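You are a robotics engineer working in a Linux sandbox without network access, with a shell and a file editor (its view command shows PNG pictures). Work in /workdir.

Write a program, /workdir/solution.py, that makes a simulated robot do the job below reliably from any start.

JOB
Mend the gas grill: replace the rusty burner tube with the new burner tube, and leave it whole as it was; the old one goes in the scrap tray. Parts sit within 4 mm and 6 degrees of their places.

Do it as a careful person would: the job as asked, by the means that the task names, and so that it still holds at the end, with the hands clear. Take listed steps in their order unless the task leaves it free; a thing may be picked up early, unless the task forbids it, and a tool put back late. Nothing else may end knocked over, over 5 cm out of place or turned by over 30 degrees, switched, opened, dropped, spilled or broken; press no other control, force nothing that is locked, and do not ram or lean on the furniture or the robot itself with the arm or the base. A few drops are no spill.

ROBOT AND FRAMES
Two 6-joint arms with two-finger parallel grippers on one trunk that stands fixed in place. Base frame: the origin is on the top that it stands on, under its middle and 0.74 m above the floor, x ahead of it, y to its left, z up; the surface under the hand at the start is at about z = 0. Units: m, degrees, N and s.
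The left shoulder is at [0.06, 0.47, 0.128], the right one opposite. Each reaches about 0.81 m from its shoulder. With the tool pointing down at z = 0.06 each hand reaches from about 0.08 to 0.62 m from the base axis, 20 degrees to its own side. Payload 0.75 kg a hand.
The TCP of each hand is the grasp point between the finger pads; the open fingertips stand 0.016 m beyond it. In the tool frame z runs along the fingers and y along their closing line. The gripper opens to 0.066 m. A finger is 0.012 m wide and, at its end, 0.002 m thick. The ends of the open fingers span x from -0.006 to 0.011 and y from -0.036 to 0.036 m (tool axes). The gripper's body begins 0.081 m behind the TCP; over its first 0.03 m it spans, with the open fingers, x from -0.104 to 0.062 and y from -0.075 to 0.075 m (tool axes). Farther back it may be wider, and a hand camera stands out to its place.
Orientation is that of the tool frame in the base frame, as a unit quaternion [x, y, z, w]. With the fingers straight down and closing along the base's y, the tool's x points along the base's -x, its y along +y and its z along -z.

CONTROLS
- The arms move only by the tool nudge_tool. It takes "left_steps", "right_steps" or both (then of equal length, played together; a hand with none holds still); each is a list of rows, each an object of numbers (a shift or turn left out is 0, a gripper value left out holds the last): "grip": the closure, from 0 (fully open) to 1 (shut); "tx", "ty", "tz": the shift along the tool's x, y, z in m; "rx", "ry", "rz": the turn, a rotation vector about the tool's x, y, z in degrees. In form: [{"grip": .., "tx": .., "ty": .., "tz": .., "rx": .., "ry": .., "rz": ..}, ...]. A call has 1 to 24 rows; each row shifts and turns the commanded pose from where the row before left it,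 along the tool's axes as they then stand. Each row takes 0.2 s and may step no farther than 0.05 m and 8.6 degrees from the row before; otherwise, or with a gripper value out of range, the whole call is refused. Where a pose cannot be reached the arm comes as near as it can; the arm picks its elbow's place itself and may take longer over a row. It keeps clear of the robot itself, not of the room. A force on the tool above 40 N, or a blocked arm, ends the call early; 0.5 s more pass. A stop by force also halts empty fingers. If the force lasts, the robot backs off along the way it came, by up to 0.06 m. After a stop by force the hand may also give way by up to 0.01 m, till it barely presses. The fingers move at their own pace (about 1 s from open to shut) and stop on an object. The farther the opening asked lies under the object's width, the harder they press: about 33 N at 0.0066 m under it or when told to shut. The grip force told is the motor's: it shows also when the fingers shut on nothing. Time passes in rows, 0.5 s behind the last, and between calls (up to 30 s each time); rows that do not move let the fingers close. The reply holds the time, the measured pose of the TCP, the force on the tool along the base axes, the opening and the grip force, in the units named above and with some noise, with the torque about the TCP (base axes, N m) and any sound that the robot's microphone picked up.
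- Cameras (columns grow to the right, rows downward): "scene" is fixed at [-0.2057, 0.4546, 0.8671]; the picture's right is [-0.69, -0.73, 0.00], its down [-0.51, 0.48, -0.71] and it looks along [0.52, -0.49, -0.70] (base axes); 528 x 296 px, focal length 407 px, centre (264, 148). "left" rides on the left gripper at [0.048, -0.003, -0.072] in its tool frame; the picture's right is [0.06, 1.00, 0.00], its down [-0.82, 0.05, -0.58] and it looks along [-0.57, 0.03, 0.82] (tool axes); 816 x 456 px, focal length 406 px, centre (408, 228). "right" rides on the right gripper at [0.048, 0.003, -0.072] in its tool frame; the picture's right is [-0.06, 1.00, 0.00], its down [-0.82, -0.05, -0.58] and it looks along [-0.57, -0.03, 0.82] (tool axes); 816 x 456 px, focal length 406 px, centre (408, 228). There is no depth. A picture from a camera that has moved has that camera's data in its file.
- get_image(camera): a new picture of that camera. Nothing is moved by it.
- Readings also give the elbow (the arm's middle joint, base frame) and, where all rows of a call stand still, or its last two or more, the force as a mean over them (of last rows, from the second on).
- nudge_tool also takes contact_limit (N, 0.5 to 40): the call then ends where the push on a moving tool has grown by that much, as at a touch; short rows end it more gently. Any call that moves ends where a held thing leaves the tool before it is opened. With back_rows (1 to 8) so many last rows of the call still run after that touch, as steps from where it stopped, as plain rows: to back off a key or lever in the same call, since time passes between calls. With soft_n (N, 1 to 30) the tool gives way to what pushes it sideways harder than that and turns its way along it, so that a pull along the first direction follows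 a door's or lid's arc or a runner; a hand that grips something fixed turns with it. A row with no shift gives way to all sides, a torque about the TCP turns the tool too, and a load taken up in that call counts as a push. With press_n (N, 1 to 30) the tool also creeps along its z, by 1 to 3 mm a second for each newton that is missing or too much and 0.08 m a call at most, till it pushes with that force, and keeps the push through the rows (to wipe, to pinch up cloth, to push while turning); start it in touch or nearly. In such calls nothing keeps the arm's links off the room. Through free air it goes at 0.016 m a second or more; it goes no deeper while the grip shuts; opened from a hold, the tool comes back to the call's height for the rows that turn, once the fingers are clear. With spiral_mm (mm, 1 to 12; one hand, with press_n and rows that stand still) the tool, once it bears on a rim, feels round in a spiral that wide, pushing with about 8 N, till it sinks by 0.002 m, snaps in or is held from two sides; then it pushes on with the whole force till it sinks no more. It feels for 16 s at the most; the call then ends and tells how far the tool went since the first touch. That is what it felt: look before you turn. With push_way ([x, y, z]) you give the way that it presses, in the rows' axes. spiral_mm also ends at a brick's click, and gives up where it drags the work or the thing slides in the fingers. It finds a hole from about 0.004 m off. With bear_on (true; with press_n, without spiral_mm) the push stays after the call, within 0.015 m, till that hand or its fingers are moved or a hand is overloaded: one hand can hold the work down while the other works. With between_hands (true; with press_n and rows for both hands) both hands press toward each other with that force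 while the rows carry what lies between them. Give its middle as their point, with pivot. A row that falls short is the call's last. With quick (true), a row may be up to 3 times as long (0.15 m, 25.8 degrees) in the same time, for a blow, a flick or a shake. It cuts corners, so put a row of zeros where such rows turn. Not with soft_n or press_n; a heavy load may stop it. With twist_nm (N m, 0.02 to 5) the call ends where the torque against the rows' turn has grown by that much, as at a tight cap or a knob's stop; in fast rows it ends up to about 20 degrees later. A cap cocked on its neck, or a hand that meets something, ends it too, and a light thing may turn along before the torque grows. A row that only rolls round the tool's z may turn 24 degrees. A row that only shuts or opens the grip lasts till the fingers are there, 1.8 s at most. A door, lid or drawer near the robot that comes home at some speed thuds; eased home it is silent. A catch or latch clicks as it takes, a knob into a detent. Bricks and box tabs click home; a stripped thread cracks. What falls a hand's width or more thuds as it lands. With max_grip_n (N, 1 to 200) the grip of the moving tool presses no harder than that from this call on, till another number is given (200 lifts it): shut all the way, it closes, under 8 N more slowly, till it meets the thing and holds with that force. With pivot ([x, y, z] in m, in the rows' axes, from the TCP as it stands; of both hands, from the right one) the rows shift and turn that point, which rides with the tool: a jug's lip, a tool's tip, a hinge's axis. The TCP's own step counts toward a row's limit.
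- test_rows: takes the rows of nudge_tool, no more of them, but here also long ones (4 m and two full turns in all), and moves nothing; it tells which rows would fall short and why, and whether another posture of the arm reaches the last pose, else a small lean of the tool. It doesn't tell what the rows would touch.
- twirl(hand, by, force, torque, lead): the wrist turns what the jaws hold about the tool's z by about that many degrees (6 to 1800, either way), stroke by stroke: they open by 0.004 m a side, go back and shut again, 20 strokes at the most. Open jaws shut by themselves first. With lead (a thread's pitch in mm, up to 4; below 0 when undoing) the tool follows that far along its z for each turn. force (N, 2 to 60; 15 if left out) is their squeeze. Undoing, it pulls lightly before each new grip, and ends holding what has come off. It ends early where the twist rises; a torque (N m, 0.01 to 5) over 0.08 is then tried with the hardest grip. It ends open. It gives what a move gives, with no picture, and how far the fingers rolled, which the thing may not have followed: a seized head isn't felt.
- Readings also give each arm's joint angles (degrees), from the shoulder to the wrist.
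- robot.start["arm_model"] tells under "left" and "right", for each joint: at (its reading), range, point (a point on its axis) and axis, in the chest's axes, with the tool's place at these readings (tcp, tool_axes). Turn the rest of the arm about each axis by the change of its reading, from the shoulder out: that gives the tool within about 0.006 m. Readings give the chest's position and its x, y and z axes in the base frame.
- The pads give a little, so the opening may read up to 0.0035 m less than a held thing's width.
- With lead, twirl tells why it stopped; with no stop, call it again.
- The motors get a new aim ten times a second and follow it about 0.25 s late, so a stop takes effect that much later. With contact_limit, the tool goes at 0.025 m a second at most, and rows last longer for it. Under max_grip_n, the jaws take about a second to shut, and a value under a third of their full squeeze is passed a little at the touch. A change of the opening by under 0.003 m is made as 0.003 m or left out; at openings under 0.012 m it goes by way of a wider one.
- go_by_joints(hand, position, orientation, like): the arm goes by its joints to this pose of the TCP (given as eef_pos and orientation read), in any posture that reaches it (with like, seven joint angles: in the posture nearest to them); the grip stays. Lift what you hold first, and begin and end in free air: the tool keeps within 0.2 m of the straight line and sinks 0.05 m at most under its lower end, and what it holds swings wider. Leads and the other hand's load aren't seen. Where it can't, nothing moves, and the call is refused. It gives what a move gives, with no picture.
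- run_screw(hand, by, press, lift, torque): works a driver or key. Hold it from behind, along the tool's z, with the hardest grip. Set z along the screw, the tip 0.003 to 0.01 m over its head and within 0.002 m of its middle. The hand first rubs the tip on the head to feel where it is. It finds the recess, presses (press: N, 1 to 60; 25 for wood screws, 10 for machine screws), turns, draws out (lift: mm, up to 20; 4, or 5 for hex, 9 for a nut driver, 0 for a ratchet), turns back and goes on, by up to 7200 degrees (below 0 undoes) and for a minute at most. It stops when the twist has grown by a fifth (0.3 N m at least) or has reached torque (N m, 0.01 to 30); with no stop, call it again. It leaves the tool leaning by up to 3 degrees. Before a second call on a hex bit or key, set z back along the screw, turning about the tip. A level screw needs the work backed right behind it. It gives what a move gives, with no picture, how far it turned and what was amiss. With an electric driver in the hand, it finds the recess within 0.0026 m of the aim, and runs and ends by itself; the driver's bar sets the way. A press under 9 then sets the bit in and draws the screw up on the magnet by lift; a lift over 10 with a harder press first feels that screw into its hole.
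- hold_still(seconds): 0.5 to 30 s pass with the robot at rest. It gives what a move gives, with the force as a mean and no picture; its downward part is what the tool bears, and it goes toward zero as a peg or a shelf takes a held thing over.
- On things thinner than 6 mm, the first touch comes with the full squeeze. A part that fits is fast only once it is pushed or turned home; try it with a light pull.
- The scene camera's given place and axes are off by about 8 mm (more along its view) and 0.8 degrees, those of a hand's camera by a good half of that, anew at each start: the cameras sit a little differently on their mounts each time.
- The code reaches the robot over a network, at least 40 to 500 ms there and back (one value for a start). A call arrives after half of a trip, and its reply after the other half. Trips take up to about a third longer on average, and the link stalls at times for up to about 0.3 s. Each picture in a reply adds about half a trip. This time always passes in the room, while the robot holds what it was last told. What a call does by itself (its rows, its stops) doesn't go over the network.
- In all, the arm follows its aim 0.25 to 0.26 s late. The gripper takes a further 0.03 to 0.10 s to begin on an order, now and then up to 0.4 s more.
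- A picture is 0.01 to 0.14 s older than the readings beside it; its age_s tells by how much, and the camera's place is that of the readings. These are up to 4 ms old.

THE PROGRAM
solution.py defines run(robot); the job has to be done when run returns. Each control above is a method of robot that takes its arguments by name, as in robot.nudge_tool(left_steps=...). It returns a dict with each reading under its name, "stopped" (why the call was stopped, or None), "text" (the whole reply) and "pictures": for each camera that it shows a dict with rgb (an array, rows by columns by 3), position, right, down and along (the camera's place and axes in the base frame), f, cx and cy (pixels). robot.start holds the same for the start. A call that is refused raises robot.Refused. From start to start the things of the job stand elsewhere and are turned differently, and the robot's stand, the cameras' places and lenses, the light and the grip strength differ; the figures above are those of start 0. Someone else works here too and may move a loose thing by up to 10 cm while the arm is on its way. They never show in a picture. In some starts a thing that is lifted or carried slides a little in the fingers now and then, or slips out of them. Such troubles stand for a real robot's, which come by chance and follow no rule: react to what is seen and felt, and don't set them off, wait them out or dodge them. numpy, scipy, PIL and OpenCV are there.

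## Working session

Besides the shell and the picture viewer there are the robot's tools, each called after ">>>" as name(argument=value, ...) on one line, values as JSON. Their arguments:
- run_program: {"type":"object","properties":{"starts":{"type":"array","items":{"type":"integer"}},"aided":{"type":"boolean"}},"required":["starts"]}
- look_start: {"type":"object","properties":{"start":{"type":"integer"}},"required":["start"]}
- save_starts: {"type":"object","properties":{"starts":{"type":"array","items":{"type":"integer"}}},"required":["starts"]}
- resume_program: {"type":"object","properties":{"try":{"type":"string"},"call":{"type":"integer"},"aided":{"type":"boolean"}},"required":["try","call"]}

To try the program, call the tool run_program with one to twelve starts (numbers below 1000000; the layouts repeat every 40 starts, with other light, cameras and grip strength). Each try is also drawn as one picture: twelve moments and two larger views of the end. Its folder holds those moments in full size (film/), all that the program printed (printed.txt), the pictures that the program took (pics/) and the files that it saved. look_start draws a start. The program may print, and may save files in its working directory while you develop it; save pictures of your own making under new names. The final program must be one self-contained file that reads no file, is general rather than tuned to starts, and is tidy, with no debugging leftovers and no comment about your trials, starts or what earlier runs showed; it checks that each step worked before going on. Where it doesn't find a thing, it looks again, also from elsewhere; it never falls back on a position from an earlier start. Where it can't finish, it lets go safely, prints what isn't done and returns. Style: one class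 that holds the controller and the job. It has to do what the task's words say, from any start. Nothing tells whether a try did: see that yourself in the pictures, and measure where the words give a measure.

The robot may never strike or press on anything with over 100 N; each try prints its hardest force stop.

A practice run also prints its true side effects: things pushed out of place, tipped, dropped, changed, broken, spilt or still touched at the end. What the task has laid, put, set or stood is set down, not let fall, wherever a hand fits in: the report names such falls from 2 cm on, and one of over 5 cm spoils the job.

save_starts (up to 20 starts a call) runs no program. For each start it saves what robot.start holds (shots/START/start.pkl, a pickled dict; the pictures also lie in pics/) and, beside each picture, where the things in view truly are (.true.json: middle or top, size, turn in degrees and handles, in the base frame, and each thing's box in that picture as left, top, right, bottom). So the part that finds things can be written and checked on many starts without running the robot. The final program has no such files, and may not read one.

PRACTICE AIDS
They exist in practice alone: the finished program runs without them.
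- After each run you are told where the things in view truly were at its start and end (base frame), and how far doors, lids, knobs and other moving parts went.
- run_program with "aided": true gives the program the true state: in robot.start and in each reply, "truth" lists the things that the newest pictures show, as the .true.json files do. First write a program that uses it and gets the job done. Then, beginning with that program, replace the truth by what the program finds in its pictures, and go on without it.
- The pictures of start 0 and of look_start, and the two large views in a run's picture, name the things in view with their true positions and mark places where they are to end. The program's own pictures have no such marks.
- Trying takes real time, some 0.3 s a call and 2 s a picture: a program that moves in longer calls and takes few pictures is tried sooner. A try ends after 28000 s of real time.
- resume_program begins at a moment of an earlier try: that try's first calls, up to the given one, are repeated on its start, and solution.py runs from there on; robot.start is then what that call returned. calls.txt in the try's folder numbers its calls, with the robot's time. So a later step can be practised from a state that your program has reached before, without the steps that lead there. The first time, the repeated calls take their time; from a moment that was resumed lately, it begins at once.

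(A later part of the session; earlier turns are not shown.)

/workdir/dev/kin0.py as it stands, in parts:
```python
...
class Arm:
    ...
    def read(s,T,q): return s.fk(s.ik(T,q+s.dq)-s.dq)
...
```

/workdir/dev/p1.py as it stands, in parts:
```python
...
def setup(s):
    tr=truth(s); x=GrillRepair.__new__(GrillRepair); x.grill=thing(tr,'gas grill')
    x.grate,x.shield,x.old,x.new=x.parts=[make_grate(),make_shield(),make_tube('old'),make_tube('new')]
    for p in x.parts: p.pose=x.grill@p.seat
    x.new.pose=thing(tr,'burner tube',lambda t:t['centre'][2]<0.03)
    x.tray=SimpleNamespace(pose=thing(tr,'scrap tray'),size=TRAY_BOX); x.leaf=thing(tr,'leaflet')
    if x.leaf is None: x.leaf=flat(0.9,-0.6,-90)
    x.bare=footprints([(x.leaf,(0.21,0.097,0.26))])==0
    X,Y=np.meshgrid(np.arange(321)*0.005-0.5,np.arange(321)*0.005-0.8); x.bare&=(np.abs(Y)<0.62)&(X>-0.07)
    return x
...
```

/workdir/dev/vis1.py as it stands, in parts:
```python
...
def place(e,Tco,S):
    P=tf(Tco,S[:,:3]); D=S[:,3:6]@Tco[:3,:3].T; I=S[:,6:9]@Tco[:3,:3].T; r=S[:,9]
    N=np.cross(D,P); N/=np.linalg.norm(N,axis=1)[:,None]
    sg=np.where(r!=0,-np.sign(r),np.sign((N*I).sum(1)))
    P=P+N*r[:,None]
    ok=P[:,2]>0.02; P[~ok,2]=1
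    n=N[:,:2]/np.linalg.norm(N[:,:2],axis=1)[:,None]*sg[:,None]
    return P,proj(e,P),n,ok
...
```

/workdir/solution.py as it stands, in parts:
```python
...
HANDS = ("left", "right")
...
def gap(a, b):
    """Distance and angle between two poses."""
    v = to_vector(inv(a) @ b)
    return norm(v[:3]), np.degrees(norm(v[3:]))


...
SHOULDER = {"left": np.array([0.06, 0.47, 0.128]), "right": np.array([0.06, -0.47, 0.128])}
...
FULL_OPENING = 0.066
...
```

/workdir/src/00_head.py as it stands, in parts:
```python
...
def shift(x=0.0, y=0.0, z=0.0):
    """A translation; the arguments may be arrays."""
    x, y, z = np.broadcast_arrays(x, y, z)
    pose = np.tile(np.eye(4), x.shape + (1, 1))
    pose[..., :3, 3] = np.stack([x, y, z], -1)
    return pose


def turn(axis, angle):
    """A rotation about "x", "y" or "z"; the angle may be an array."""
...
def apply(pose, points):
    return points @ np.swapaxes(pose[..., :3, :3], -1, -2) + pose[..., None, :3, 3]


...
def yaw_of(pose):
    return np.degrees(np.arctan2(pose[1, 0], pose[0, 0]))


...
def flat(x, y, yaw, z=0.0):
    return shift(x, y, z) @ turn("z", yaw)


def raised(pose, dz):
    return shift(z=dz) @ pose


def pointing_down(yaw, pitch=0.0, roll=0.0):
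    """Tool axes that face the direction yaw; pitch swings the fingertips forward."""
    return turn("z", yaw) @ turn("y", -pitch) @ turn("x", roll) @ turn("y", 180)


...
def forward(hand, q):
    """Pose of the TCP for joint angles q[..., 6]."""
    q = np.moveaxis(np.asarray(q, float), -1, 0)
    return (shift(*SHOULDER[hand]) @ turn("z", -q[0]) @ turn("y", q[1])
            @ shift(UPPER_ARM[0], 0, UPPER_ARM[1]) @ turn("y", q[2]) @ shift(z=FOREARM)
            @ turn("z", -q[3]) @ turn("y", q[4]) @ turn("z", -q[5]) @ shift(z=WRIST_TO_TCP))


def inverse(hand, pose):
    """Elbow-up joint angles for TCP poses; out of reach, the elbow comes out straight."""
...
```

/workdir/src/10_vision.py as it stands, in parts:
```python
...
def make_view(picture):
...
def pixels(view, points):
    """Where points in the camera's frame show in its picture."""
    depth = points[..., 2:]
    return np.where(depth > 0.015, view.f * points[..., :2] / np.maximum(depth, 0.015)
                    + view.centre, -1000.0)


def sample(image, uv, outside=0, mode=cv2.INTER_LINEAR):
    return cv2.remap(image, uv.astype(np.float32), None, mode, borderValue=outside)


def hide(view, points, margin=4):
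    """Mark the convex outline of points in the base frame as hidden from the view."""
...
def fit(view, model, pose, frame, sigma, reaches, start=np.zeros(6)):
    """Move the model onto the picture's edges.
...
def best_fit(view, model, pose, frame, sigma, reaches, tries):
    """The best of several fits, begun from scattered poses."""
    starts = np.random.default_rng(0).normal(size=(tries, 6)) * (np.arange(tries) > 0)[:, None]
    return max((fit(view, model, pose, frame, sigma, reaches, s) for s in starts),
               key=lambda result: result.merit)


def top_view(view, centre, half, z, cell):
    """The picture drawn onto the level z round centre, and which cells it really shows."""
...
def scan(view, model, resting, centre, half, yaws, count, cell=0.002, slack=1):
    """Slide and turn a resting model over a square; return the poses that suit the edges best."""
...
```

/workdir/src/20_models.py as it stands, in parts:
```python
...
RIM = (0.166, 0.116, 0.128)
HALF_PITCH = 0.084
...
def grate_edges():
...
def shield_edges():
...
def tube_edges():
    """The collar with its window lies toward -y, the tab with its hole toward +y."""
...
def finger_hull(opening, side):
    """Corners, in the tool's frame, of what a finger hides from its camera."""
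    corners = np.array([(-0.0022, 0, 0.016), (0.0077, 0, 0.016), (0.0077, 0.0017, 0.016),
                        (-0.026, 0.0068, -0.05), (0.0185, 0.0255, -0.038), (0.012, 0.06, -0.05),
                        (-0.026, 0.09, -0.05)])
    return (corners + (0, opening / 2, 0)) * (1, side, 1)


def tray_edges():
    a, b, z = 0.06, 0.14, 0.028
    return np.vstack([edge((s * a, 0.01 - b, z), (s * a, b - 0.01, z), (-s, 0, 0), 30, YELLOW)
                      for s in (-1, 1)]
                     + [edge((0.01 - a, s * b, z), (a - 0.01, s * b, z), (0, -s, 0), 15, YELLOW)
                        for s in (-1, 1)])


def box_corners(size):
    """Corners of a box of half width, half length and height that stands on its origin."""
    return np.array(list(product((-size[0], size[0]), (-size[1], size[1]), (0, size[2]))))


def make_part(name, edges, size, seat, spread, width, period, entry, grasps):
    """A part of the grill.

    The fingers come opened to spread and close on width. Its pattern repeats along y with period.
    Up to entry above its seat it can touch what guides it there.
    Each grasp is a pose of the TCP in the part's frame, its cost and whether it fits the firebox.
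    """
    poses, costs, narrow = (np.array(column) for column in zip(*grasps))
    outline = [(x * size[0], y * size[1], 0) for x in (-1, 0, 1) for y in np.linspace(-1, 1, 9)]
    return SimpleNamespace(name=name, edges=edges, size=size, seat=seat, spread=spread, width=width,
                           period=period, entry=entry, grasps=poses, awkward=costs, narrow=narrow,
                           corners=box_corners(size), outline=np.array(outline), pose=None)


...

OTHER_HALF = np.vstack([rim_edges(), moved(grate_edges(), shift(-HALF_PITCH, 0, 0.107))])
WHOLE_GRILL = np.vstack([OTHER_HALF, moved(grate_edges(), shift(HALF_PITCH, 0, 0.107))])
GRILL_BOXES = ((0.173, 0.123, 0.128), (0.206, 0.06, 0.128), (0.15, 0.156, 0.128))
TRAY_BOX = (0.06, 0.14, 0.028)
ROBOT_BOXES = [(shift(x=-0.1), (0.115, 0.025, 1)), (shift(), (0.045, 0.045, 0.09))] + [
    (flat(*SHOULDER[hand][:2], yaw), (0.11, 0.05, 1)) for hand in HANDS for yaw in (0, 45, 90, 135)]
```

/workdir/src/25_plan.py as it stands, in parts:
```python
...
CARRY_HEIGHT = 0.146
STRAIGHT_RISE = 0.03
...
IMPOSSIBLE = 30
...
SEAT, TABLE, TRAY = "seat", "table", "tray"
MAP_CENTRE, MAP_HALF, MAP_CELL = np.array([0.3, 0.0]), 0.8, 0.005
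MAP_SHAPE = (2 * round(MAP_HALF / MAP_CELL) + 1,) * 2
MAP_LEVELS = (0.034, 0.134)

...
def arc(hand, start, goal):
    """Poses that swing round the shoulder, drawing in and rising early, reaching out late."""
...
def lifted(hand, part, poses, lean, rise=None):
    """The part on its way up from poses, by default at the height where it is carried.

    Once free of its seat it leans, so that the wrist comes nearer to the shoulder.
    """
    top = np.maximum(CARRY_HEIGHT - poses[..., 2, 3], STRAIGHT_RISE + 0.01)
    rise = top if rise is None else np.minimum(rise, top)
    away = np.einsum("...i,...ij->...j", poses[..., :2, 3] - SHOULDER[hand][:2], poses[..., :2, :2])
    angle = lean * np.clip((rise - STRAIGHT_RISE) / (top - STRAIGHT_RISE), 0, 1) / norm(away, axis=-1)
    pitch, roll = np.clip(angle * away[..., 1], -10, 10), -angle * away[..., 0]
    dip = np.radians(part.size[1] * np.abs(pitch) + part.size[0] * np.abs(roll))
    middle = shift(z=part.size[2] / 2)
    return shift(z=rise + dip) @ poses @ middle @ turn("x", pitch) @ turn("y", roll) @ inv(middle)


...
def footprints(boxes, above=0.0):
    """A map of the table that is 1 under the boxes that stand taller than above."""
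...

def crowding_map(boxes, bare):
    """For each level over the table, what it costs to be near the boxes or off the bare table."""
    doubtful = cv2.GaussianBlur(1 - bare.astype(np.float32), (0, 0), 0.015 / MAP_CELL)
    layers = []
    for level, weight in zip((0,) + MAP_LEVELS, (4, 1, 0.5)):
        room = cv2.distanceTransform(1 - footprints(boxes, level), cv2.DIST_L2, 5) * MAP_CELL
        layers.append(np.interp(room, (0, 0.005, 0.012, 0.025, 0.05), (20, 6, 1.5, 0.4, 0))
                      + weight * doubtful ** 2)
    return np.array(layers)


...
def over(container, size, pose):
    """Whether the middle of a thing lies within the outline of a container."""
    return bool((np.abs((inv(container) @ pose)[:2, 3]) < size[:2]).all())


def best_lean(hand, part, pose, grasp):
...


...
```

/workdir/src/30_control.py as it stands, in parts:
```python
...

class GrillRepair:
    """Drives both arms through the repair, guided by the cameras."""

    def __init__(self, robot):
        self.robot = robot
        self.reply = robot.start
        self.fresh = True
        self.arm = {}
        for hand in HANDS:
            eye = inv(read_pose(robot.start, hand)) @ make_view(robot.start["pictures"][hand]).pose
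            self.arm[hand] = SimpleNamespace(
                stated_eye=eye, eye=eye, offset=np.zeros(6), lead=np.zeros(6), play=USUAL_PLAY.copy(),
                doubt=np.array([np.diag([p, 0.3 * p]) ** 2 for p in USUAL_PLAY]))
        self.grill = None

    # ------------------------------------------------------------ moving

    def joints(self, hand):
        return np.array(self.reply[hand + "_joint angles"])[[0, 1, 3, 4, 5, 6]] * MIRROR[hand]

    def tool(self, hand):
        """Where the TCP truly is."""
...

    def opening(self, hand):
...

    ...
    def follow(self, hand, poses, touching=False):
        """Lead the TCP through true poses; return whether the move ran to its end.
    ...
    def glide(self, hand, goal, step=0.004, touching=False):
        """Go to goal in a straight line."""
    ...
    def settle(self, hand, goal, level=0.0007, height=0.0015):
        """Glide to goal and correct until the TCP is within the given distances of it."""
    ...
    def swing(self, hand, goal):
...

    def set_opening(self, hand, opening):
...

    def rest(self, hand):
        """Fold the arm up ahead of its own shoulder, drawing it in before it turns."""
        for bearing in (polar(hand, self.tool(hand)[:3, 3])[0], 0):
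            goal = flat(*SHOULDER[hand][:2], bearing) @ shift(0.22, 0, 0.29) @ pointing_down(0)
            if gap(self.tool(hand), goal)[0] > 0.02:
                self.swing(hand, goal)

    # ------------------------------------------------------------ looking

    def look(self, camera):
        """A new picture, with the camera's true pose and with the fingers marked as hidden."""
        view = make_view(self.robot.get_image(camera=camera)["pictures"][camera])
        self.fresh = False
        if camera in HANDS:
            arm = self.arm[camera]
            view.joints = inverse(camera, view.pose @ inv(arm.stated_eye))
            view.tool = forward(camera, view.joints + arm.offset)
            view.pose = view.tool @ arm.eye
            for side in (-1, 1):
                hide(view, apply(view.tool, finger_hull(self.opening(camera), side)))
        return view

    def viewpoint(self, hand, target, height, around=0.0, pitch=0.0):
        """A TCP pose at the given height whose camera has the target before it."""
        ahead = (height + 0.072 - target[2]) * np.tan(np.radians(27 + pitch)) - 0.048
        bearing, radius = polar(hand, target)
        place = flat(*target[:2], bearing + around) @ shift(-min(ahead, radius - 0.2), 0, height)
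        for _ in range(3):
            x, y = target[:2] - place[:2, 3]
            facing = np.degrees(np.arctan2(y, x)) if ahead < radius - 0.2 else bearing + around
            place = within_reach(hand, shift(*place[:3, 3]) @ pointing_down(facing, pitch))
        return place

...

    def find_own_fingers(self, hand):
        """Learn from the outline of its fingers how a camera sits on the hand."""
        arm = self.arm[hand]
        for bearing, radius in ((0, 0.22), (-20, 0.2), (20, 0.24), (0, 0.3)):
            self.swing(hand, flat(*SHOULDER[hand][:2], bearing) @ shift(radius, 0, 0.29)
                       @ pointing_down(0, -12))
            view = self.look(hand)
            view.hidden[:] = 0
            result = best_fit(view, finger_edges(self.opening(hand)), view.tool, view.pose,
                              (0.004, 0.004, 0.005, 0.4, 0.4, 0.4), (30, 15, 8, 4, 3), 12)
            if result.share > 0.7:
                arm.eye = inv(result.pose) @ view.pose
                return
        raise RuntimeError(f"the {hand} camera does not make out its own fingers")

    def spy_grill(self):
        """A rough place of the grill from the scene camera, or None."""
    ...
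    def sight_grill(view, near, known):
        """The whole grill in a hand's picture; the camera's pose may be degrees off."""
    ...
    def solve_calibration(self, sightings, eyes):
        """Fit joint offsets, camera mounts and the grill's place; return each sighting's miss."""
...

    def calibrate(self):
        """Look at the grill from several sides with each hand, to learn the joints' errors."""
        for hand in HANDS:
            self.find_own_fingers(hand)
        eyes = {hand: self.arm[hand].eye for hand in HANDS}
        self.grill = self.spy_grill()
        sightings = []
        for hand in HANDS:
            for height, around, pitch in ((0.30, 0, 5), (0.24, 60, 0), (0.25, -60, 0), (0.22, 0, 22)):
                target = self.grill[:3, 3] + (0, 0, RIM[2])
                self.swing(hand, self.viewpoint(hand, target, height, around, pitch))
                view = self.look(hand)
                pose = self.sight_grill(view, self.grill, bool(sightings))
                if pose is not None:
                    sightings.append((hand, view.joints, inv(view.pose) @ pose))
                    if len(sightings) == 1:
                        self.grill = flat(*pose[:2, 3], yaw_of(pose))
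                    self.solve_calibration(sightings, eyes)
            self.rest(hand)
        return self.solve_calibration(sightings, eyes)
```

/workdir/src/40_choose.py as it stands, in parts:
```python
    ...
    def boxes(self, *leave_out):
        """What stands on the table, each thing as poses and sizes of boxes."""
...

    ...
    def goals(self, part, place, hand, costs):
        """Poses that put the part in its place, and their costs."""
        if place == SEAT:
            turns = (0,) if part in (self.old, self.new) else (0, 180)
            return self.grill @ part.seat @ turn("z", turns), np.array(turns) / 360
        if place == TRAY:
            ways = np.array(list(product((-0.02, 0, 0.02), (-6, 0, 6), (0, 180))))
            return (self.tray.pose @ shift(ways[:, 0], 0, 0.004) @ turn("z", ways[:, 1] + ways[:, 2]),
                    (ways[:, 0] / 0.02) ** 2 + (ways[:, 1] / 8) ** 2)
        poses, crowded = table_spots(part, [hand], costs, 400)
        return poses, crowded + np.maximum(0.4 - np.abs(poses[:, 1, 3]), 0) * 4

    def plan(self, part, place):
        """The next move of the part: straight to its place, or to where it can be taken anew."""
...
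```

View /workdir/dev/a.png

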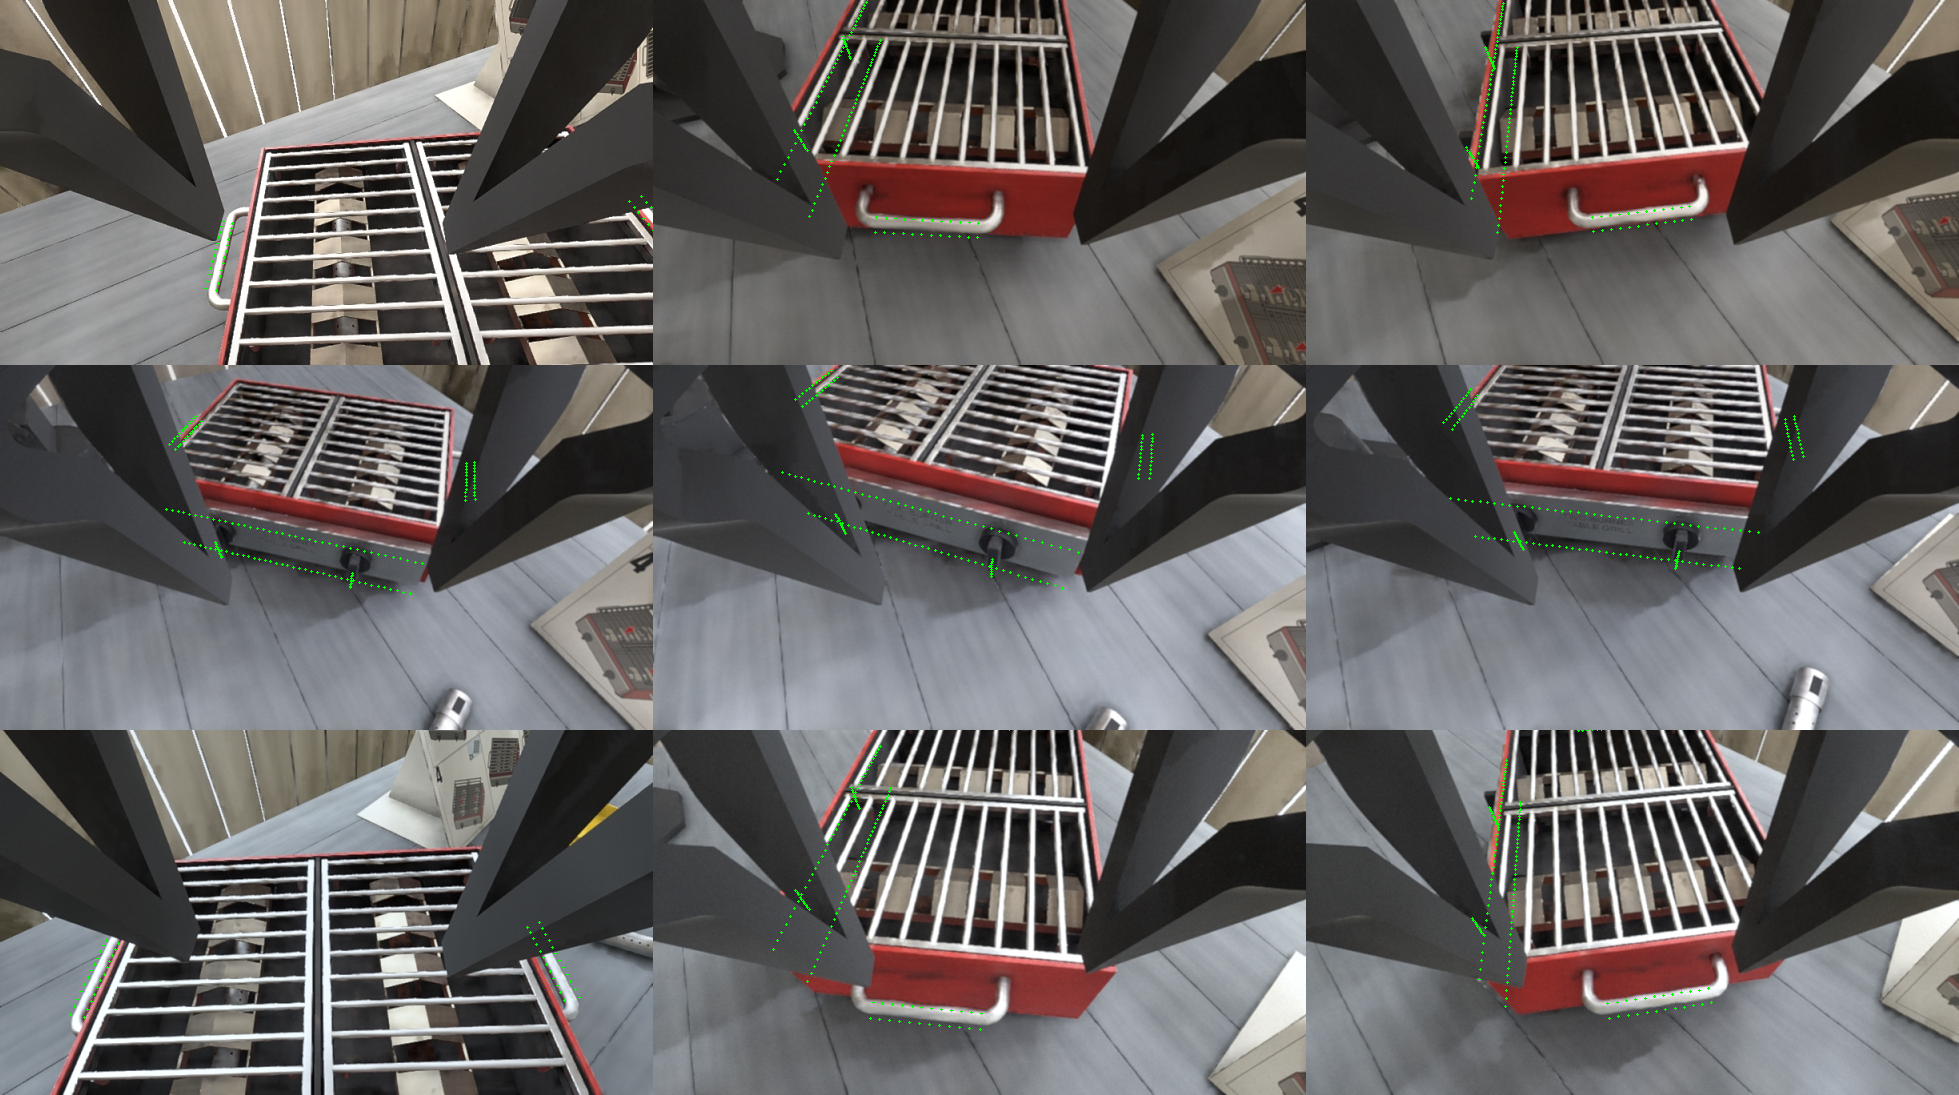

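```bash
cd /workdir && python - <<'E'
s=open('src/20_models.py').read()
a=s.index("def make_part"); b=s.index("OTHER_HALF")
s=s[:a]+'''def make_part(grasps, **facts):
    """A part of the grill.

    seat is its pose in the grill, and up to entry above that it can touch what guides it there.
    The fingers come opened to spread and close on width. Its pattern repeats along y with period.
    solids are boxes that hide what lies behind it. Each grasp is a pose of the TCP in the part's
    frame, its cost and whether the hand fits into the firebox that way.
    """
    part = SimpleNamespace(**facts, pose=None, seen=False, held=None)
    part.grasps, part.awkward, part.narrow = (np.array(column) for column in zip(*grasps))
    part.corners = box_corners(part.size)
    part.solids = facts.get("solids", [part.corners])
    part.outline = np.array(list(product((-1, 0, 1), np.linspace(-1, 1, 9), [0]))) * part.size
    return part


def make_grate():
    grasps = [(shift(0, y, 0.0155) @ pointing_down(facing, pitch, roll) @ shift(z=-0.0065),
               (pitch / 35) ** 2 + (roll / 8) ** 2 + 10 * abs(y), True)
              for facing, pitch, roll, y in product((0, 180), (0, 8, 16, 24), (-5, 0, 5),
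                                                    (-0.022, 0, 0.022))]
    solids = ([box_corners((0.08, 0.0025, 0.005)) + (0, k * 0.022, 0.013) for k in range(-5, 6)]
              + [box_corners((0.003, 0.114, 0.006)) + (s * 0.077, 0, 0.012) for s in (-1, 1)])
    return make_part(grasps, name="grate", edges=grate_edges(), size=(0.08, 0.114, 0.018),
                     solids=solids, seat=shift(HALF_PITCH, 0, 0.107), entry=0.013, offcentre=0,
                     spread=0.058, width=0.0466, period=0.022, turns=(0, 180))


def make_shield():
    grasps = [(shift(0, y, 0.008) @ pointing_down(facing, pitch) @ shift(z=-0.012),
               (pitch / 35) ** 2 + 25 * abs(y), True)
              for facing, pitch, y in product((90, -90), (0, 7, 14, 21), (-0.012, 0, 0.012))]
    return make_part(grasps, name="heat shield", edges=shield_edges(), size=(0.028, 0.113, 0.026),
                     seat=shift(HALF_PITCH, 0, 0.075), entry=0.016, offcentre=0,
                     spread=FULL_OPENING, width=0.0556, period=0.0492, turns=(0, 180))


def make_tube(name):
    grasps = [(shift(0, y, 0.013) @ pointing_down(facing, pitch, roll)
               @ shift(z=-0.0065 - (roll / 240) ** 2),
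               (pitch / 35) ** 2 + (roll / 12) ** 2 + 60 * abs(y), pitch <= 15 and abs(roll) <= 7)
              for facing, pitch, roll, y in product((90, -90), (0, 7, 15, 28), (-16, -7, 0, 7, 16),
                                                    (-0.008, 0, 0.008))]
    return make_part(grasps, name=name, edges=tube_edges(), size=(0.014, 0.11, 0.026),
                     seat=shift(HALF_PITCH, 0.004, 0.046), entry=0.024, offcentre=0.004,
                     spread=0.042, width=0.0205, period=0.008, turns=(0,))


'''+s[b:]
s=s.replace("(0.206, 0.06, 0.128), (0.15, 0.156, 0.128))\nTRAY_BOX = (0.06, 0.14, 0.028)\n","(0.206, 0.055, 0.11), (0.16, 0.136, 0.1), (0.1, 0.156, 0.09))\n")
s=s.replace("def make_part(","def make_tray():\n    return SimpleNamespace(name=\"scrap tray\", edges=tray_edges(), size=(0.06, 0.14, 0.028), period=0,\n                           turns=(0, 180), pose=None, seen=False)\n\n\ndef make_part(",1)
open('src/20_models.py','w').write(s)

s=open('src/25_plan.py').read()
s=s.replace("MAP_LEVELS = (0.034, 0.134)","MAP_LEVELS = (0.034, 0.114, 0.134)").replace("(4, 1, 0.5)","(4, 1, 1, 0.5)")
s=s.replace('''    middle = shift(z=part.size[2] / 2)
    return shift(z=rise + dip) @ poses @ middle @ turn("x", pitch) @ turn("y", roll) @ inv(middle)''','''    middle = shift(0, np.interp(rise - STRAIGHT_RISE, (0, 0.02), (0, -part.offcentre)), part.size[2] / 2)
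    return (shift(z=rise + dip) @ poses @ middle @ turn("x", pitch) @ turn("y", roll)
            @ shift(z=-part.size[2] / 2))''')
s=s.replace("Once free of its seat it leans, so that the wrist comes nearer to the shoulder.","Once free of its seat it moves midway between the walls and leans, so that the wrist comes\n    nearer to the shoulder.")
open('src/25_plan.py','w').write(s)

s=open('src/40_choose.py').read()
s=s.replace('''            turns = (0,) if part in (self.old, self.new) else (0, 180)
            return self.grill @ part.seat @ turn("z", turns), np.array(turns) / 360''','''            return self.grill @ part.seat @ turn("z", part.turns), np.zeros(len(part.turns))''')
s=s.replace("np.maximum(0.4 - np.abs(poses[:, 1, 3]), 0) * 4","np.maximum(0.4 - poses[:, 1, 3] * np.sign(SHOULDER[hand][1]), 0) * 4")
open('src/40_choose.py','w').write(s)

s=open('src/30_control.py').read()
s=s.replace('''        self.grill = None
''','''        self.grill = None
        self.bare = np.zeros(MAP_SHAPE, bool)
        self.tray = make_tray()
        self.parts = [make_grate(), make_shield(), make_tube("rusty tube"), make_tube("new tube")]
        self.grate, self.shield, self.old, self.new = self.parts
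''',1)
a=s.index("    def rest(self, hand):"); b=s.index("    # ------------------------------------------------------------ looking")
s=s[:a]+'''    def fold(self, hand, bearing=0.0, pitch=0.0):
        """Draw the arm in, high over the table; bearing counts toward the other arm."""
        goal = (flat(*SHOULDER[hand][:2], -bearing * np.sign(SHOULDER[hand][1]))
                @ shift(0.22, 0, 0.29) @ pointing_down(0, pitch))
        distance, angle = gap(self.tool(hand), goal)
        if distance > 0.03 or angle > 8:
            self.swing(hand, goal)

    def make_room(self, hand):
        self.fold(HANDS[1 - HANDS.index(hand)])

'''+s[b:]
a=s.index("    def look(self, camera):"); b=s.index("    def viewpoint(")
s=s[:a]+'''    def look(self, camera):
        """A new picture, with the camera's true pose and with the fingers marked as hidden."""
        view = make_view(self.robot.get_image(camera=camera)["pictures"][camera])
        view.camera, self.fresh = camera, False
        if camera in HANDS:
            view.joints = inverse(camera, view.pose @ inv(self.arm[camera].stated_eye))
            self.place_view(view)
            for side in (-1, 1):
                hide(view, apply(view.tool, finger_hull(self.opening(camera), side)))
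        return view

    def place_view(self, view):
        view.tool = forward(view.camera, view.joints + self.arm[view.camera].offset)
        view.pose = view.tool @ self.arm[view.camera].eye

'''+s[b:]
a=s.index("    def find_own_fingers"); b=s.index("            view = self.look(hand)\n            view.hidden[:] = 0")
s=s[:a]+'''    def find_own_fingers(self, hand):
        """Learn from the outline of its fingers how a camera sits on the hand."""
        arm = self.arm[hand]
        for bearing, pitch in ((0, -12), (25, -12), (-20, -12), (50, -12), (0, 5)):
            self.fold(hand, bearing, pitch)
'''+s[b:]
a=s.index("    def calibrate(self):")
s=s[:a]+'''    def calibrate(self):
        """Look at the grill from several sides with each hand, to learn the joints' errors."""
        for hand in HANDS:
            self.find_own_fingers(hand)
        eyes = {hand: self.arm[hand].eye for hand in HANDS}
        self.grill = self.spy_grill()
        views, sightings = [], []
        for hand in HANDS:
            self.make_room(hand)
            for height, around, pitch in ((0.30, 0, 5), (0.24, 60, 0), (0.25, -60, 0), (0.22, 0, 22)):
                target = self.grill[:3, 3] + (0, 0, RIM[2])
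                self.swing(hand, self.viewpoint(hand, target, height, around, pitch))
                view = self.look(hand)
                pose = self.sight_grill(view, self.grill, bool(sightings))
                if pose is not None:
                    views.append(view)
                    sightings.append((hand, view.joints, inv(view.pose) @ pose))
                    if len(sightings) == 1:
                        self.grill = flat(*pose[:2, 3], yaw_of(pose))
                    self.solve_calibration(sightings, eyes)
        for view in views:
            self.place_view(view)
        return views
'''
open('src/30_control.py','w').write(s)

s=open('src/10_vision.py').read()
s+='''def reaches_for(view, pose, distance):
    """How many pixels to search, round by round, for something up to that far from pose."""
    first = np.clip(distance * view.f / norm(view.pose[:3, 3] - pose[:3, 3]), 5, 30)
    return [round(first), round(0.6 * first), max(round(0.3 * first), 3), 3, 2]


def colours_at(view, points):
    """Red, green and blue at those of the points, in the base frame, that the view shows."""
    uv = pixels(view, apply(inv(view.pose), points))[None]
    return sample(view.rgb, uv)[sample(view.hidden, uv, 1, cv2.INTER_NEAREST) == 0].T + 8.0


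'''
open('src/10_vision.py','w').write(s)

s=open('src/20_models.py').read()
s=s.replace("OTHER_HALF = ",'''def rustiness(view, tube):
    """For points on the back of a tube at that pose, whether they show the colour of rust."""
    back = np.array(list(product(np.linspace(-0.008, 0.008, 9), np.linspace(-0.1, 0.07, 170), [0.02])))
    r, g, b = colours_at(view, apply(tube, back))
    return (r > 1.3 * g) & (r < 2.4 * g) & (g > 1.1 * b)


def yellowness(view, tray):
    floor = np.array(list(product(np.linspace(-0.04, 0.04, 9), np.linspace(-0.12, 0.12, 25), [0.004])))
    r, g, b = colours_at(view, apply(tray, floor))
    return (g > 1.5 * b) & (r < 1.6 * g)


OTHER_HALF = ''',1)
open('src/20_models.py','w').write(s)
E
cat > src/35_find.py <<'E'

    # ------------------------------------------------------------ finding things

    def survey(self, views):
        """Find the rusty side of the grill, the tray, the new tube and the bare table."""
        rust = [sum(rustiness(view, self.grill @ turn("z", yaw) @ self.old.seat).sum() for view in views)
                for yaw in (0, 180)]
        if max(rust) < 2 * min(rust) + 20:
            raise RuntimeError("no burner tube stands out as the rusty one")
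        self.grill = self.grill @ turn("z", 180 * np.argmax(rust))
        for part in (self.grate, self.shield, self.old):
            part.pose, part.seen = self.grill @ part.seat, True
        around = []
        for hand in reversed(HANDS):
            self.make_room(hand)
            for bearing in (65, 25, -15):
                self.fold(hand, bearing, 6)
                around.append(self.look(hand))
        self.bare = bare_table(views + around)
        for thing in (self.tray, self.new):
            for view in around:
                if self.recognise(view, thing, apply(view.tool, np.array([[-0.13, 0, 0.29]]))[0], 0.3):
                    break
            else:
                self.search(thing)
        known = footprints([(pose, np.add(size, 0.03)) for pose, size in self.boxes()[len(ROBOT_BOXES):]])
        self.bare |= known > 0

    def looks_right(self, view, thing, result):
        """Whether a fit is good, and shows that very thing rather than its like."""
        if result.share < 0.55 or result.hits < 35:
            return False
        if thing is self.tray:
            return share_of(yellowness(view, result.pose)) > 0.5
        if over(self.grill @ shift(x=-HALF_PITCH), (0.01, 0.12), result.pose):
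            return False
        if thing is self.old or thing is self.new:
            return (share_of(rustiness(view, result.pose)) > 0.4) == (thing is self.old)
        return True

    def recognise(self, view, thing, centre, half):
        """Find a thing in a view, up to half from centre; keep its pose and tell if it was there."""
        yaws = np.arange(0, 360 / len(thing.turns), 2.5)
        poses = [] if thing.pose is None else [thing.pose]
        poses += scan(view, thing.edges[::1 + len(thing.edges) // 150], np.eye(4), centre, half, yaws, 4)
        if thing.pose is not None and over(self.grill, RIM, thing.pose):
            poses += [thing.pose @ turn("z", 180)] * (len(thing.turns) == 1)
        results = [track(view, thing, pose, pose, (0.003, 0.003, 0.003, 1.5, 2, 1.5)) for pose in poses]
        results = [result for result in results if self.looks_right(view, thing, result)]
        thing.seen = bool(results)
        if results:
            pose = max(results, key=lambda result: result.merit).pose
            thing.pose = pose if thing.pose is None else alike(thing, pose, thing.pose)
        return thing.seen

    def search(self, thing):
        """Look for a thing where it was last, round about there, and then all over the table."""
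        places = [(x, y, 0) for y, x in product((-0.15, -0.4, 0.15, 0.4), (0.4, 0.2))]
        if thing.pose is not None:
            x, y = thing.pose[:2, 3]
            places = [(x, y, 0), (x, y, 55), (x, y, -55)] + places
        for x, y, around in places:
            hand = "left" if y > 0 else "right"
            target = np.array([x, y, 0.1 * over(self.grill, RIM, shift(x, y))])
            self.make_room(hand)
            self.swing(hand, self.viewpoint(hand, target, 0.24, around))
            if self.recognise(self.look(hand), thing, target, 0.2):
                return
        raise RuntimeError(f"the {thing.name} is nowhere to be seen")

    def grill_in(self, view):
        """The grill just as this view shows it, or None where it is not in its known place."""
        rim = self.grill @ shift(z=RIM[2])
        result = best_fit(view, OTHER_HALF, self.grill, rim, (0.002, 0.002, 0.002, 0.4, 0.4, 0.5),
                          reaches_for(view, view.tool, 0.004), 5)
        return result.pose if result.share > 0.55 and result.hits > 15 else None

    def see_in_hand(self, hand, part):
        """Measure how the part lies in the fingers; return the view, with the part as hidden."""
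        view = self.look(hand)
        for slide in (0.0015, 0.006):
            result = track(view, part, view.tool @ part.held, view.tool @ shift(z=0.007),
                           (slide, 0.001, slide, 2, 1000 * slide, 1))
            if result.share > 0.65:
                break
        if abs(self.opening(hand) - part.width) > 0.004 or result.share < 0.5:
            raise Lost
        part.pose, part.held = result.pose, inv(view.tool) @ result.pose
        for solid in part.solids:
            hide(view, apply(part.pose, solid))
        return view
E
cat > src/45_job.py <<'E'

    # ------------------------------------------------------------ taking and setting down

    def shaft(self, hand, part, pose, grasp, start, end):
        """TCP poses that move the part from start to end above pose; None is the carrying height."""
        top = max(CARRY_HEIGHT - pose[2, 3], STRAIGHT_RISE + 0.01)
        start, end = (top if rise is None else rise for rise in (start, end))
        steps = np.sin(np.linspace(0, np.pi / 2, 4 + int(abs(end - start) / 0.007))[1:]) ** 2
        return lifted(hand, part, pose, best_lean(hand, part, pose, grasp),
                      start + steps * (end - start)) @ grasp

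    def above(self, hand, part, pose, grasp):
        return self.shaft(hand, part, pose, grasp, None, None)[-1]

    def let_go(self, hand, part):
        """Open the fingers and draw them up and clear."""
        self.set_opening(hand, part.spread)
        part.held = None
        self.follow(hand, self.shaft(hand, part, part.pose, inv(part.pose) @ self.tool(hand), 0, None))
        self.set_opening(hand, FULL_OPENING)

    def pick(self, hand, part, grasp):
        """Grip the part and lift it; return False if it is not found lying as was thought."""
        planned = part.pose
        self.make_room(hand)
        self.swing(hand, self.above(hand, part, part.pose, grasp))
        if not self.recognise(self.look(hand), part, part.pose[:3, 3], 0.12):
            return False
        if np.any(np.greater(gap(planned, part.pose), (0.02, 10))):
            return False
        if over(self.grill, RIM, part.pose) and part is self.old:
            pass
        self.set_opening(hand, part.spread)
        planned = part.pose
        self.follow(hand, self.shaft(hand, part, planned, grasp, None, STRAIGHT_RISE))
        view = self.look(hand)
        result = track(view, part, planned, planned, (0.002, 0.002, 0.002, 0.7, 1, 0.7))
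        if not self.looks_right(view, part, result) or gap(planned, result.pose)[0] > 0.012:
            self.follow(hand, self.shaft(hand, part, planned, grasp, STRAIGHT_RISE, None))
            self.set_opening(hand, FULL_OPENING)
            return False
        part.pose = lying = result.pose
        self.settle(hand, raised(lying, STRAIGHT_RISE - 0.005) @ grasp, 0.0015, 0.004)
        self.settle(hand, lying @ grasp, 0.001, 0.0012)
        part.held = inv(self.tool(hand)) @ lying
        self.set_opening(hand, 0)
        self.see_in_hand(hand, part)
        self.carry(hand, part, self.shaft(hand, part, part.pose, inv(part.held), 0, None))
        view = self.see_in_hand(hand, part)
        self.note_seat(part, lying, view)
        return True

    def note_seat(self, part, lying, view):
        """Keep just where a part lay in the grill, as the arm that will bring it back sees it."""
        if over(self.grill, RIM, lying) and part.untouched:
            grill = self.grill_in(view)
            part.seat = inv(self.grill if grill is None else grill) @ lying
            if part is self.old:
                self.new.seat = part.seat
        part.untouched = False

    def carry(self, hand, part, poses, touching=False):
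        self.follow(hand, poses, touching)
        if abs(self.opening(hand) - part.width) > 0.004:
            raise Lost

    def set_down(self, hand, part, goal):
        """Lower the part onto the table or into the tray."""
        self.carry(hand, part, self.shaft(hand, part, goal, inv(part.held), None, 0.015))
        self.see_in_hand(hand, part)
        self.glide(hand, raised(goal, -0.005) @ inv(part.held), 0.003, touching=True)
        part.pose = self.tool(hand) @ part.held

    def fit_in(self, hand, part, goal):
        """Lower the part into its seat, feeling round for it; return whether it sits."""
        self.settle(hand, self.above(hand, part, goal, inv(part.held)), 0.001, 0.003)
        self.carry(hand, part, self.shaft(hand, part, goal, inv(part.held), None, STRAIGHT_RISE))
        for x, y in ((0, 0), (0, 0.002), (0, -0.002), (0.002, 0), (-0.002, 0)):
            self.see_in_hand(hand, part)
            aim = goal @ shift(x, y)
            self.settle(hand, raised(aim, part.entry) @ inv(part.held), 0.0007, 0.002)
            self.glide(hand, raised(aim, -0.004) @ inv(part.held), 0.002, touching=True)
            self.see_in_hand(hand, part)
            if sits(part, part.pose, goal):
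                return True
            self.carry(hand, part, [raised(goal, -0.005) @ shift(0.003 * np.cos(a), 0.003 * np.sin(a))
                                    @ inv(part.held) for a in np.linspace(0, 4 * np.pi, 19)]
                       + [raised(goal, -0.005) @ inv(part.held)] * 2, touching=True)
            self.see_in_hand(hand, part)
            if sits(part, part.pose, goal):
                return True
            self.glide(hand, raised(self.tool(hand), STRAIGHT_RISE))
        return False

    def put(self, hand, part, way):
        """Carry the held part to the way's goal, set it there and look how it lies."""
        self.carry(hand, part, arc(hand, self.tool(hand), self.above(hand, part, way.goal, inv(part.held))))
        view = self.see_in_hand(hand, part)
        if way.place == SEAT:
            grill = self.grill_in(view)
            self.fit_in(hand, part, (self.grill if grill is None else grill) @ inv(self.grill) @ way.goal)
        else:
            self.set_down(hand, part, way.goal)
        self.let_go(hand, part)
        view = self.look(hand)
        self.recognise(view, part, part.pose[:3, 3], 0.12)
        return view

    # ------------------------------------------------------------ the job

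    def lies_at(self, part, place, view):
        if place == SEAT:
            grill = None if view is None else self.grill_in(view)
            return sits(part, part.pose, (self.grill if grill is None else grill) @ part.seat, 0.0035)
        if place == TRAY:
            return all(over(self.tray.pose, self.tray.size, shift(*corner))
                       for corner in apply(part.pose, part.corners)) and part.pose[2, 3] < 0.012
        return part.pose[2, 3] < 0.02 and not over(self.grill, RIM, part.pose)

    def bring(self, part, place):
        """Move a part until it is seen to lie in its place."""
        view = None
        for _ in range(10):
            if not part.seen:
                view = self.search(part)
            if self.lies_at(part, place, view):
                return
            way = self.plan(part, place)
            if way.cost > IMPOSSIBLE:
                raise RuntimeError(f"the {part.name} cannot be brought to the {place}")
            try:
                view = self.put(way.hand, part, way) if self.pick(way.hand, part, way.grasp) else None
            except Lost:
                part.pose, part.seen = self.tool(way.hand) @ part.held, False
                self.let_go(way.hand, part)
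        raise RuntimeError(f"the {part.name} does not get to the {place}")

    def mend(self):
        for hand in HANDS:
            self.fold(hand)
        self.survey(self.calibrate())
        self.bring(self.grate, TABLE)
        self.bring(self.shield, TABLE)
        self.bring(self.old, TRAY if self.plan(self.old, TRAY).cost < 6 else TABLE)
        self.bring(self.new, SEAT)
        self.bring(self.old, TRAY)
        self.bring(self.shield, SEAT)
        self.bring(self.grate, SEAT)
        for hand in HANDS:
            self.fold(hand)
E
python - <<'E'
s=open('/workdir/src/20_models.py').read()
s=s.replace("pose=None, seen=False, held=None)","pose=None, seen=False, held=None, untouched=True)")
s=s.replace("OTHER_HALF = ",'''def share_of(flags):
    return flags.sum() / max(len(flags), 1)


def track(view, thing, pose, frame, sigma):
    """Fit a thing near pose, also one step of its pattern to either side."""
    reaches = reaches_for(view, pose, 2.5 * max(sigma[:3]))
    first = best_fit(view, thing.edges, pose, frame, sigma, reaches, 6)
    if not thing.period or first.share < 0.3:
        return first
    others = [fit(view, thing.edges, first.pose @ shift(y=k * thing.period), frame, sigma, (3, 2))
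              for k in (-1, 1)]
    own = fit(view, thing.edges, first.pose, frame, sigma, (3, 2))
    for result in others + [own]:
        result.merit -= 3 * norm(result.pose[:3, 3] - pose[:3, 3]) / thing.period
    return max(others + [own], key=lambda result: result.merit)


def alike(thing, pose, other):
    """Of the poses that look the same for a thing, the one that is turned most like other."""
    return min((pose @ turn("z", yaw) for yaw in thing.turns), key=lambda p: gap(p, other)[1])


def sits(part, pose, goal, within=0.0025):
    """Whether no corner of the part at pose is farther than within from where it is at goal."""
    miss = apply(alike(part, pose, goal), part.corners) - apply(goal, part.corners)
    return np.abs(miss[:, 2]).max() < within and norm(miss[:, :2], axis=1).max() < within + 0.0015


OTHER_HALF = ''',1)
open('/workdir/src/20_models.py','w').write(s)
s=open('/workdir/src/25_plan.py').read()
s=s.replace("def crowding_map(",'''def bare_table(views):
    """A map of where at least one of the views shows the plain colour of the table."""
    bare = np.zeros(MAP_SHAPE, np.uint8)
    x, y = np.meshgrid(*(np.linspace(c - MAP_HALF, c + MAP_HALF, MAP_SHAPE[0]) for c in MAP_CENTRE))
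    for hand in HANDS:
        tops = []
        for view in (view for view in views if view.camera == hand):
            rgb, shown = top_view(view, MAP_CENTRE, MAP_HALF, 0, MAP_CELL)
            r, g, b = np.moveaxis(np.log(cv2.medianBlur(rgb, 3) + 8.0), -1, 0)
            tops.append((np.dstack([g / 0.45, (r - g) / 0.05, (b - g) / 0.05]),
                         shown & (np.hypot(x - view.pose[0, 3], y - view.pose[1, 3]) < 0.5)))
        usual = np.median(np.vstack([colour[shown] for colour, shown in tops]), axis=0)
        for colour, shown in tops:
            plain = shown & (np.abs(colour - usual).max(-1) < 1)
            bare |= cv2.morphologyEx(plain.astype(np.uint8), cv2.MORPH_OPEN, np.ones((5, 5)))
    return cv2.morphologyEx(bare, cv2.MORPH_CLOSE, np.ones((5, 5))) > 0


def crowding_map(''',1)
open('/workdir/src/25_plan.py','w').write(s)
s=open('/workdir/src/30_control.py').read()
s=s.replace("class GrillRepair:",'''class Lost(Exception):
    """The part is no longer in the fingers."""


class GrillRepair:''',1)
open('/workdir/src/30_control.py','w').write(s)
s=open('/workdir/src/35_find.py').read()
s=s.replace('''            if self.recognise(self.look(hand), thing, target, 0.2):
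                return
''','''            view = self.look(hand)
            if self.recognise(view, thing, target, 0.2):
                return view
''')
open('/workdir/src/35_find.py','w').write(s)
E
cd dev && sed -i "s/x.tray=SimpleNamespace(pose=thing(tr,'scrap tray'),size=TRAY_BOX)/x.tray=make_tray(); x.tray.pose=thing(tr,'scrap tray')/" p1.py && python p1.py 9 29 34
```

```text
9 3s gra>ta:l0.4 hea>ta:r0.5 old>tr:r0.5 new>ta:r12.0 new>se:r0.7 hea>se:r0.5 gra>se:l0.4
        gra>ta:l0.4(-0 p16 r0 y0)[0, 0] d[514, 530, 417, 470] leaf112 mast152 gr19
        hea>ta:r0.5(+90 p14 r0 y-1)[0, 0] d[516, 542, 263, 340] leaf48 mast156 gr18
        old>tr:r0.5(+90 p15 r0 y0)[0, 0] d[508, 541, 313, 376] leaf51 mast160 gr18
        new>ta:r12.0(+90 p0 r16 y-8)[0, 0] d[335, 396, 260, 336] leaf85 mast61 gr18
        new>se:r0.7(+90 p7 r7 y-0)[0, 0] d[262, 338, 500, 534] leaf109 mast56 gr18
        hea>se:r0.5(+90 p14 r0 y-1)[0, 0] d[263, 340, 516, 542] leaf48 mast156 gr18
        gra>se:l0.4(-0 p16 r0 y0)[0, 0] d[417, 470, 514, 530] leaf112 mast152 gr19
29 1s gra>ta:r1.5 hea>ta:r4.1 old>tr:r0.1 new>se:r0.5 hea>se:r2.5 gra>se:r0.4
        gra>ta:r1.5(+180 p0 r0 y0)[0, 0] d[489, 507, 296, 369] leaf152 mast42 gr18
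        hea>ta:r4.1(+90 p0 r0 y12)[0, 0] d[480, 509, 516, 561] leaf-25 mast211 gr18
        old>tr:r0.1(+90 p0 r0 y0)[0, 0] d[468, 505, 306, 372] leaf67 mast217 gr18
        new>se:r0.5(+90 p0 r0 y0)[0, 0] d[341, 403, 468, 505] leaf45 mast211 gr18
        hea>se:r2.5(+90 p0 r0 y12)[0, 0] d[516, 561, 480, 509] leaf-25 mast211 gr18
        gra>se:r0.4(+180 p0 r0 y0)[0, 0] d[296, 369, 489, 507] leaf152 mast42 gr18
34 3s gra>ta:l0.9 hea>ta:l1.2 old>ta:l6.1 old>tr:r1.1 new>se:l1.8 hea>se:l0.2 gra>se:l0.5
        gra>ta:l0.9(-0 p0 r0 y0)[0, 0] d[470, 488, 504, 550] leaf153 mast179 gr18
        hea>ta:l1.2(+90 p0 r0 y-0)[0, 0] d[456, 487, 286, 360] leaf181 mast56 gr18
        old>ta:l6.1(+90 p15 r7 y-0)[0, 0] d[410, 449, 487, 530] leaf174 mast51 gr18
        old>tr:r1.1(+90 p7 r7 y-0)[0, 0] d[474, 522, 283, 354] leaf115 mast52 gr36
        new>se:l1.8(+90 p0 r7 y-0)[8, 0] d[548, 563, 459, 494] leaf163 mast65 gr18
        hea>se:l0.2(+90 p0 r0 y-0)[0, 0] d[286, 360, 456, 487] leaf181 mast56 gr18
        gra>se:l0.5(-0 p0 r0 y0)[0, 0] d[504, 550, 470, 488] leaf153 mast179 gr18
```

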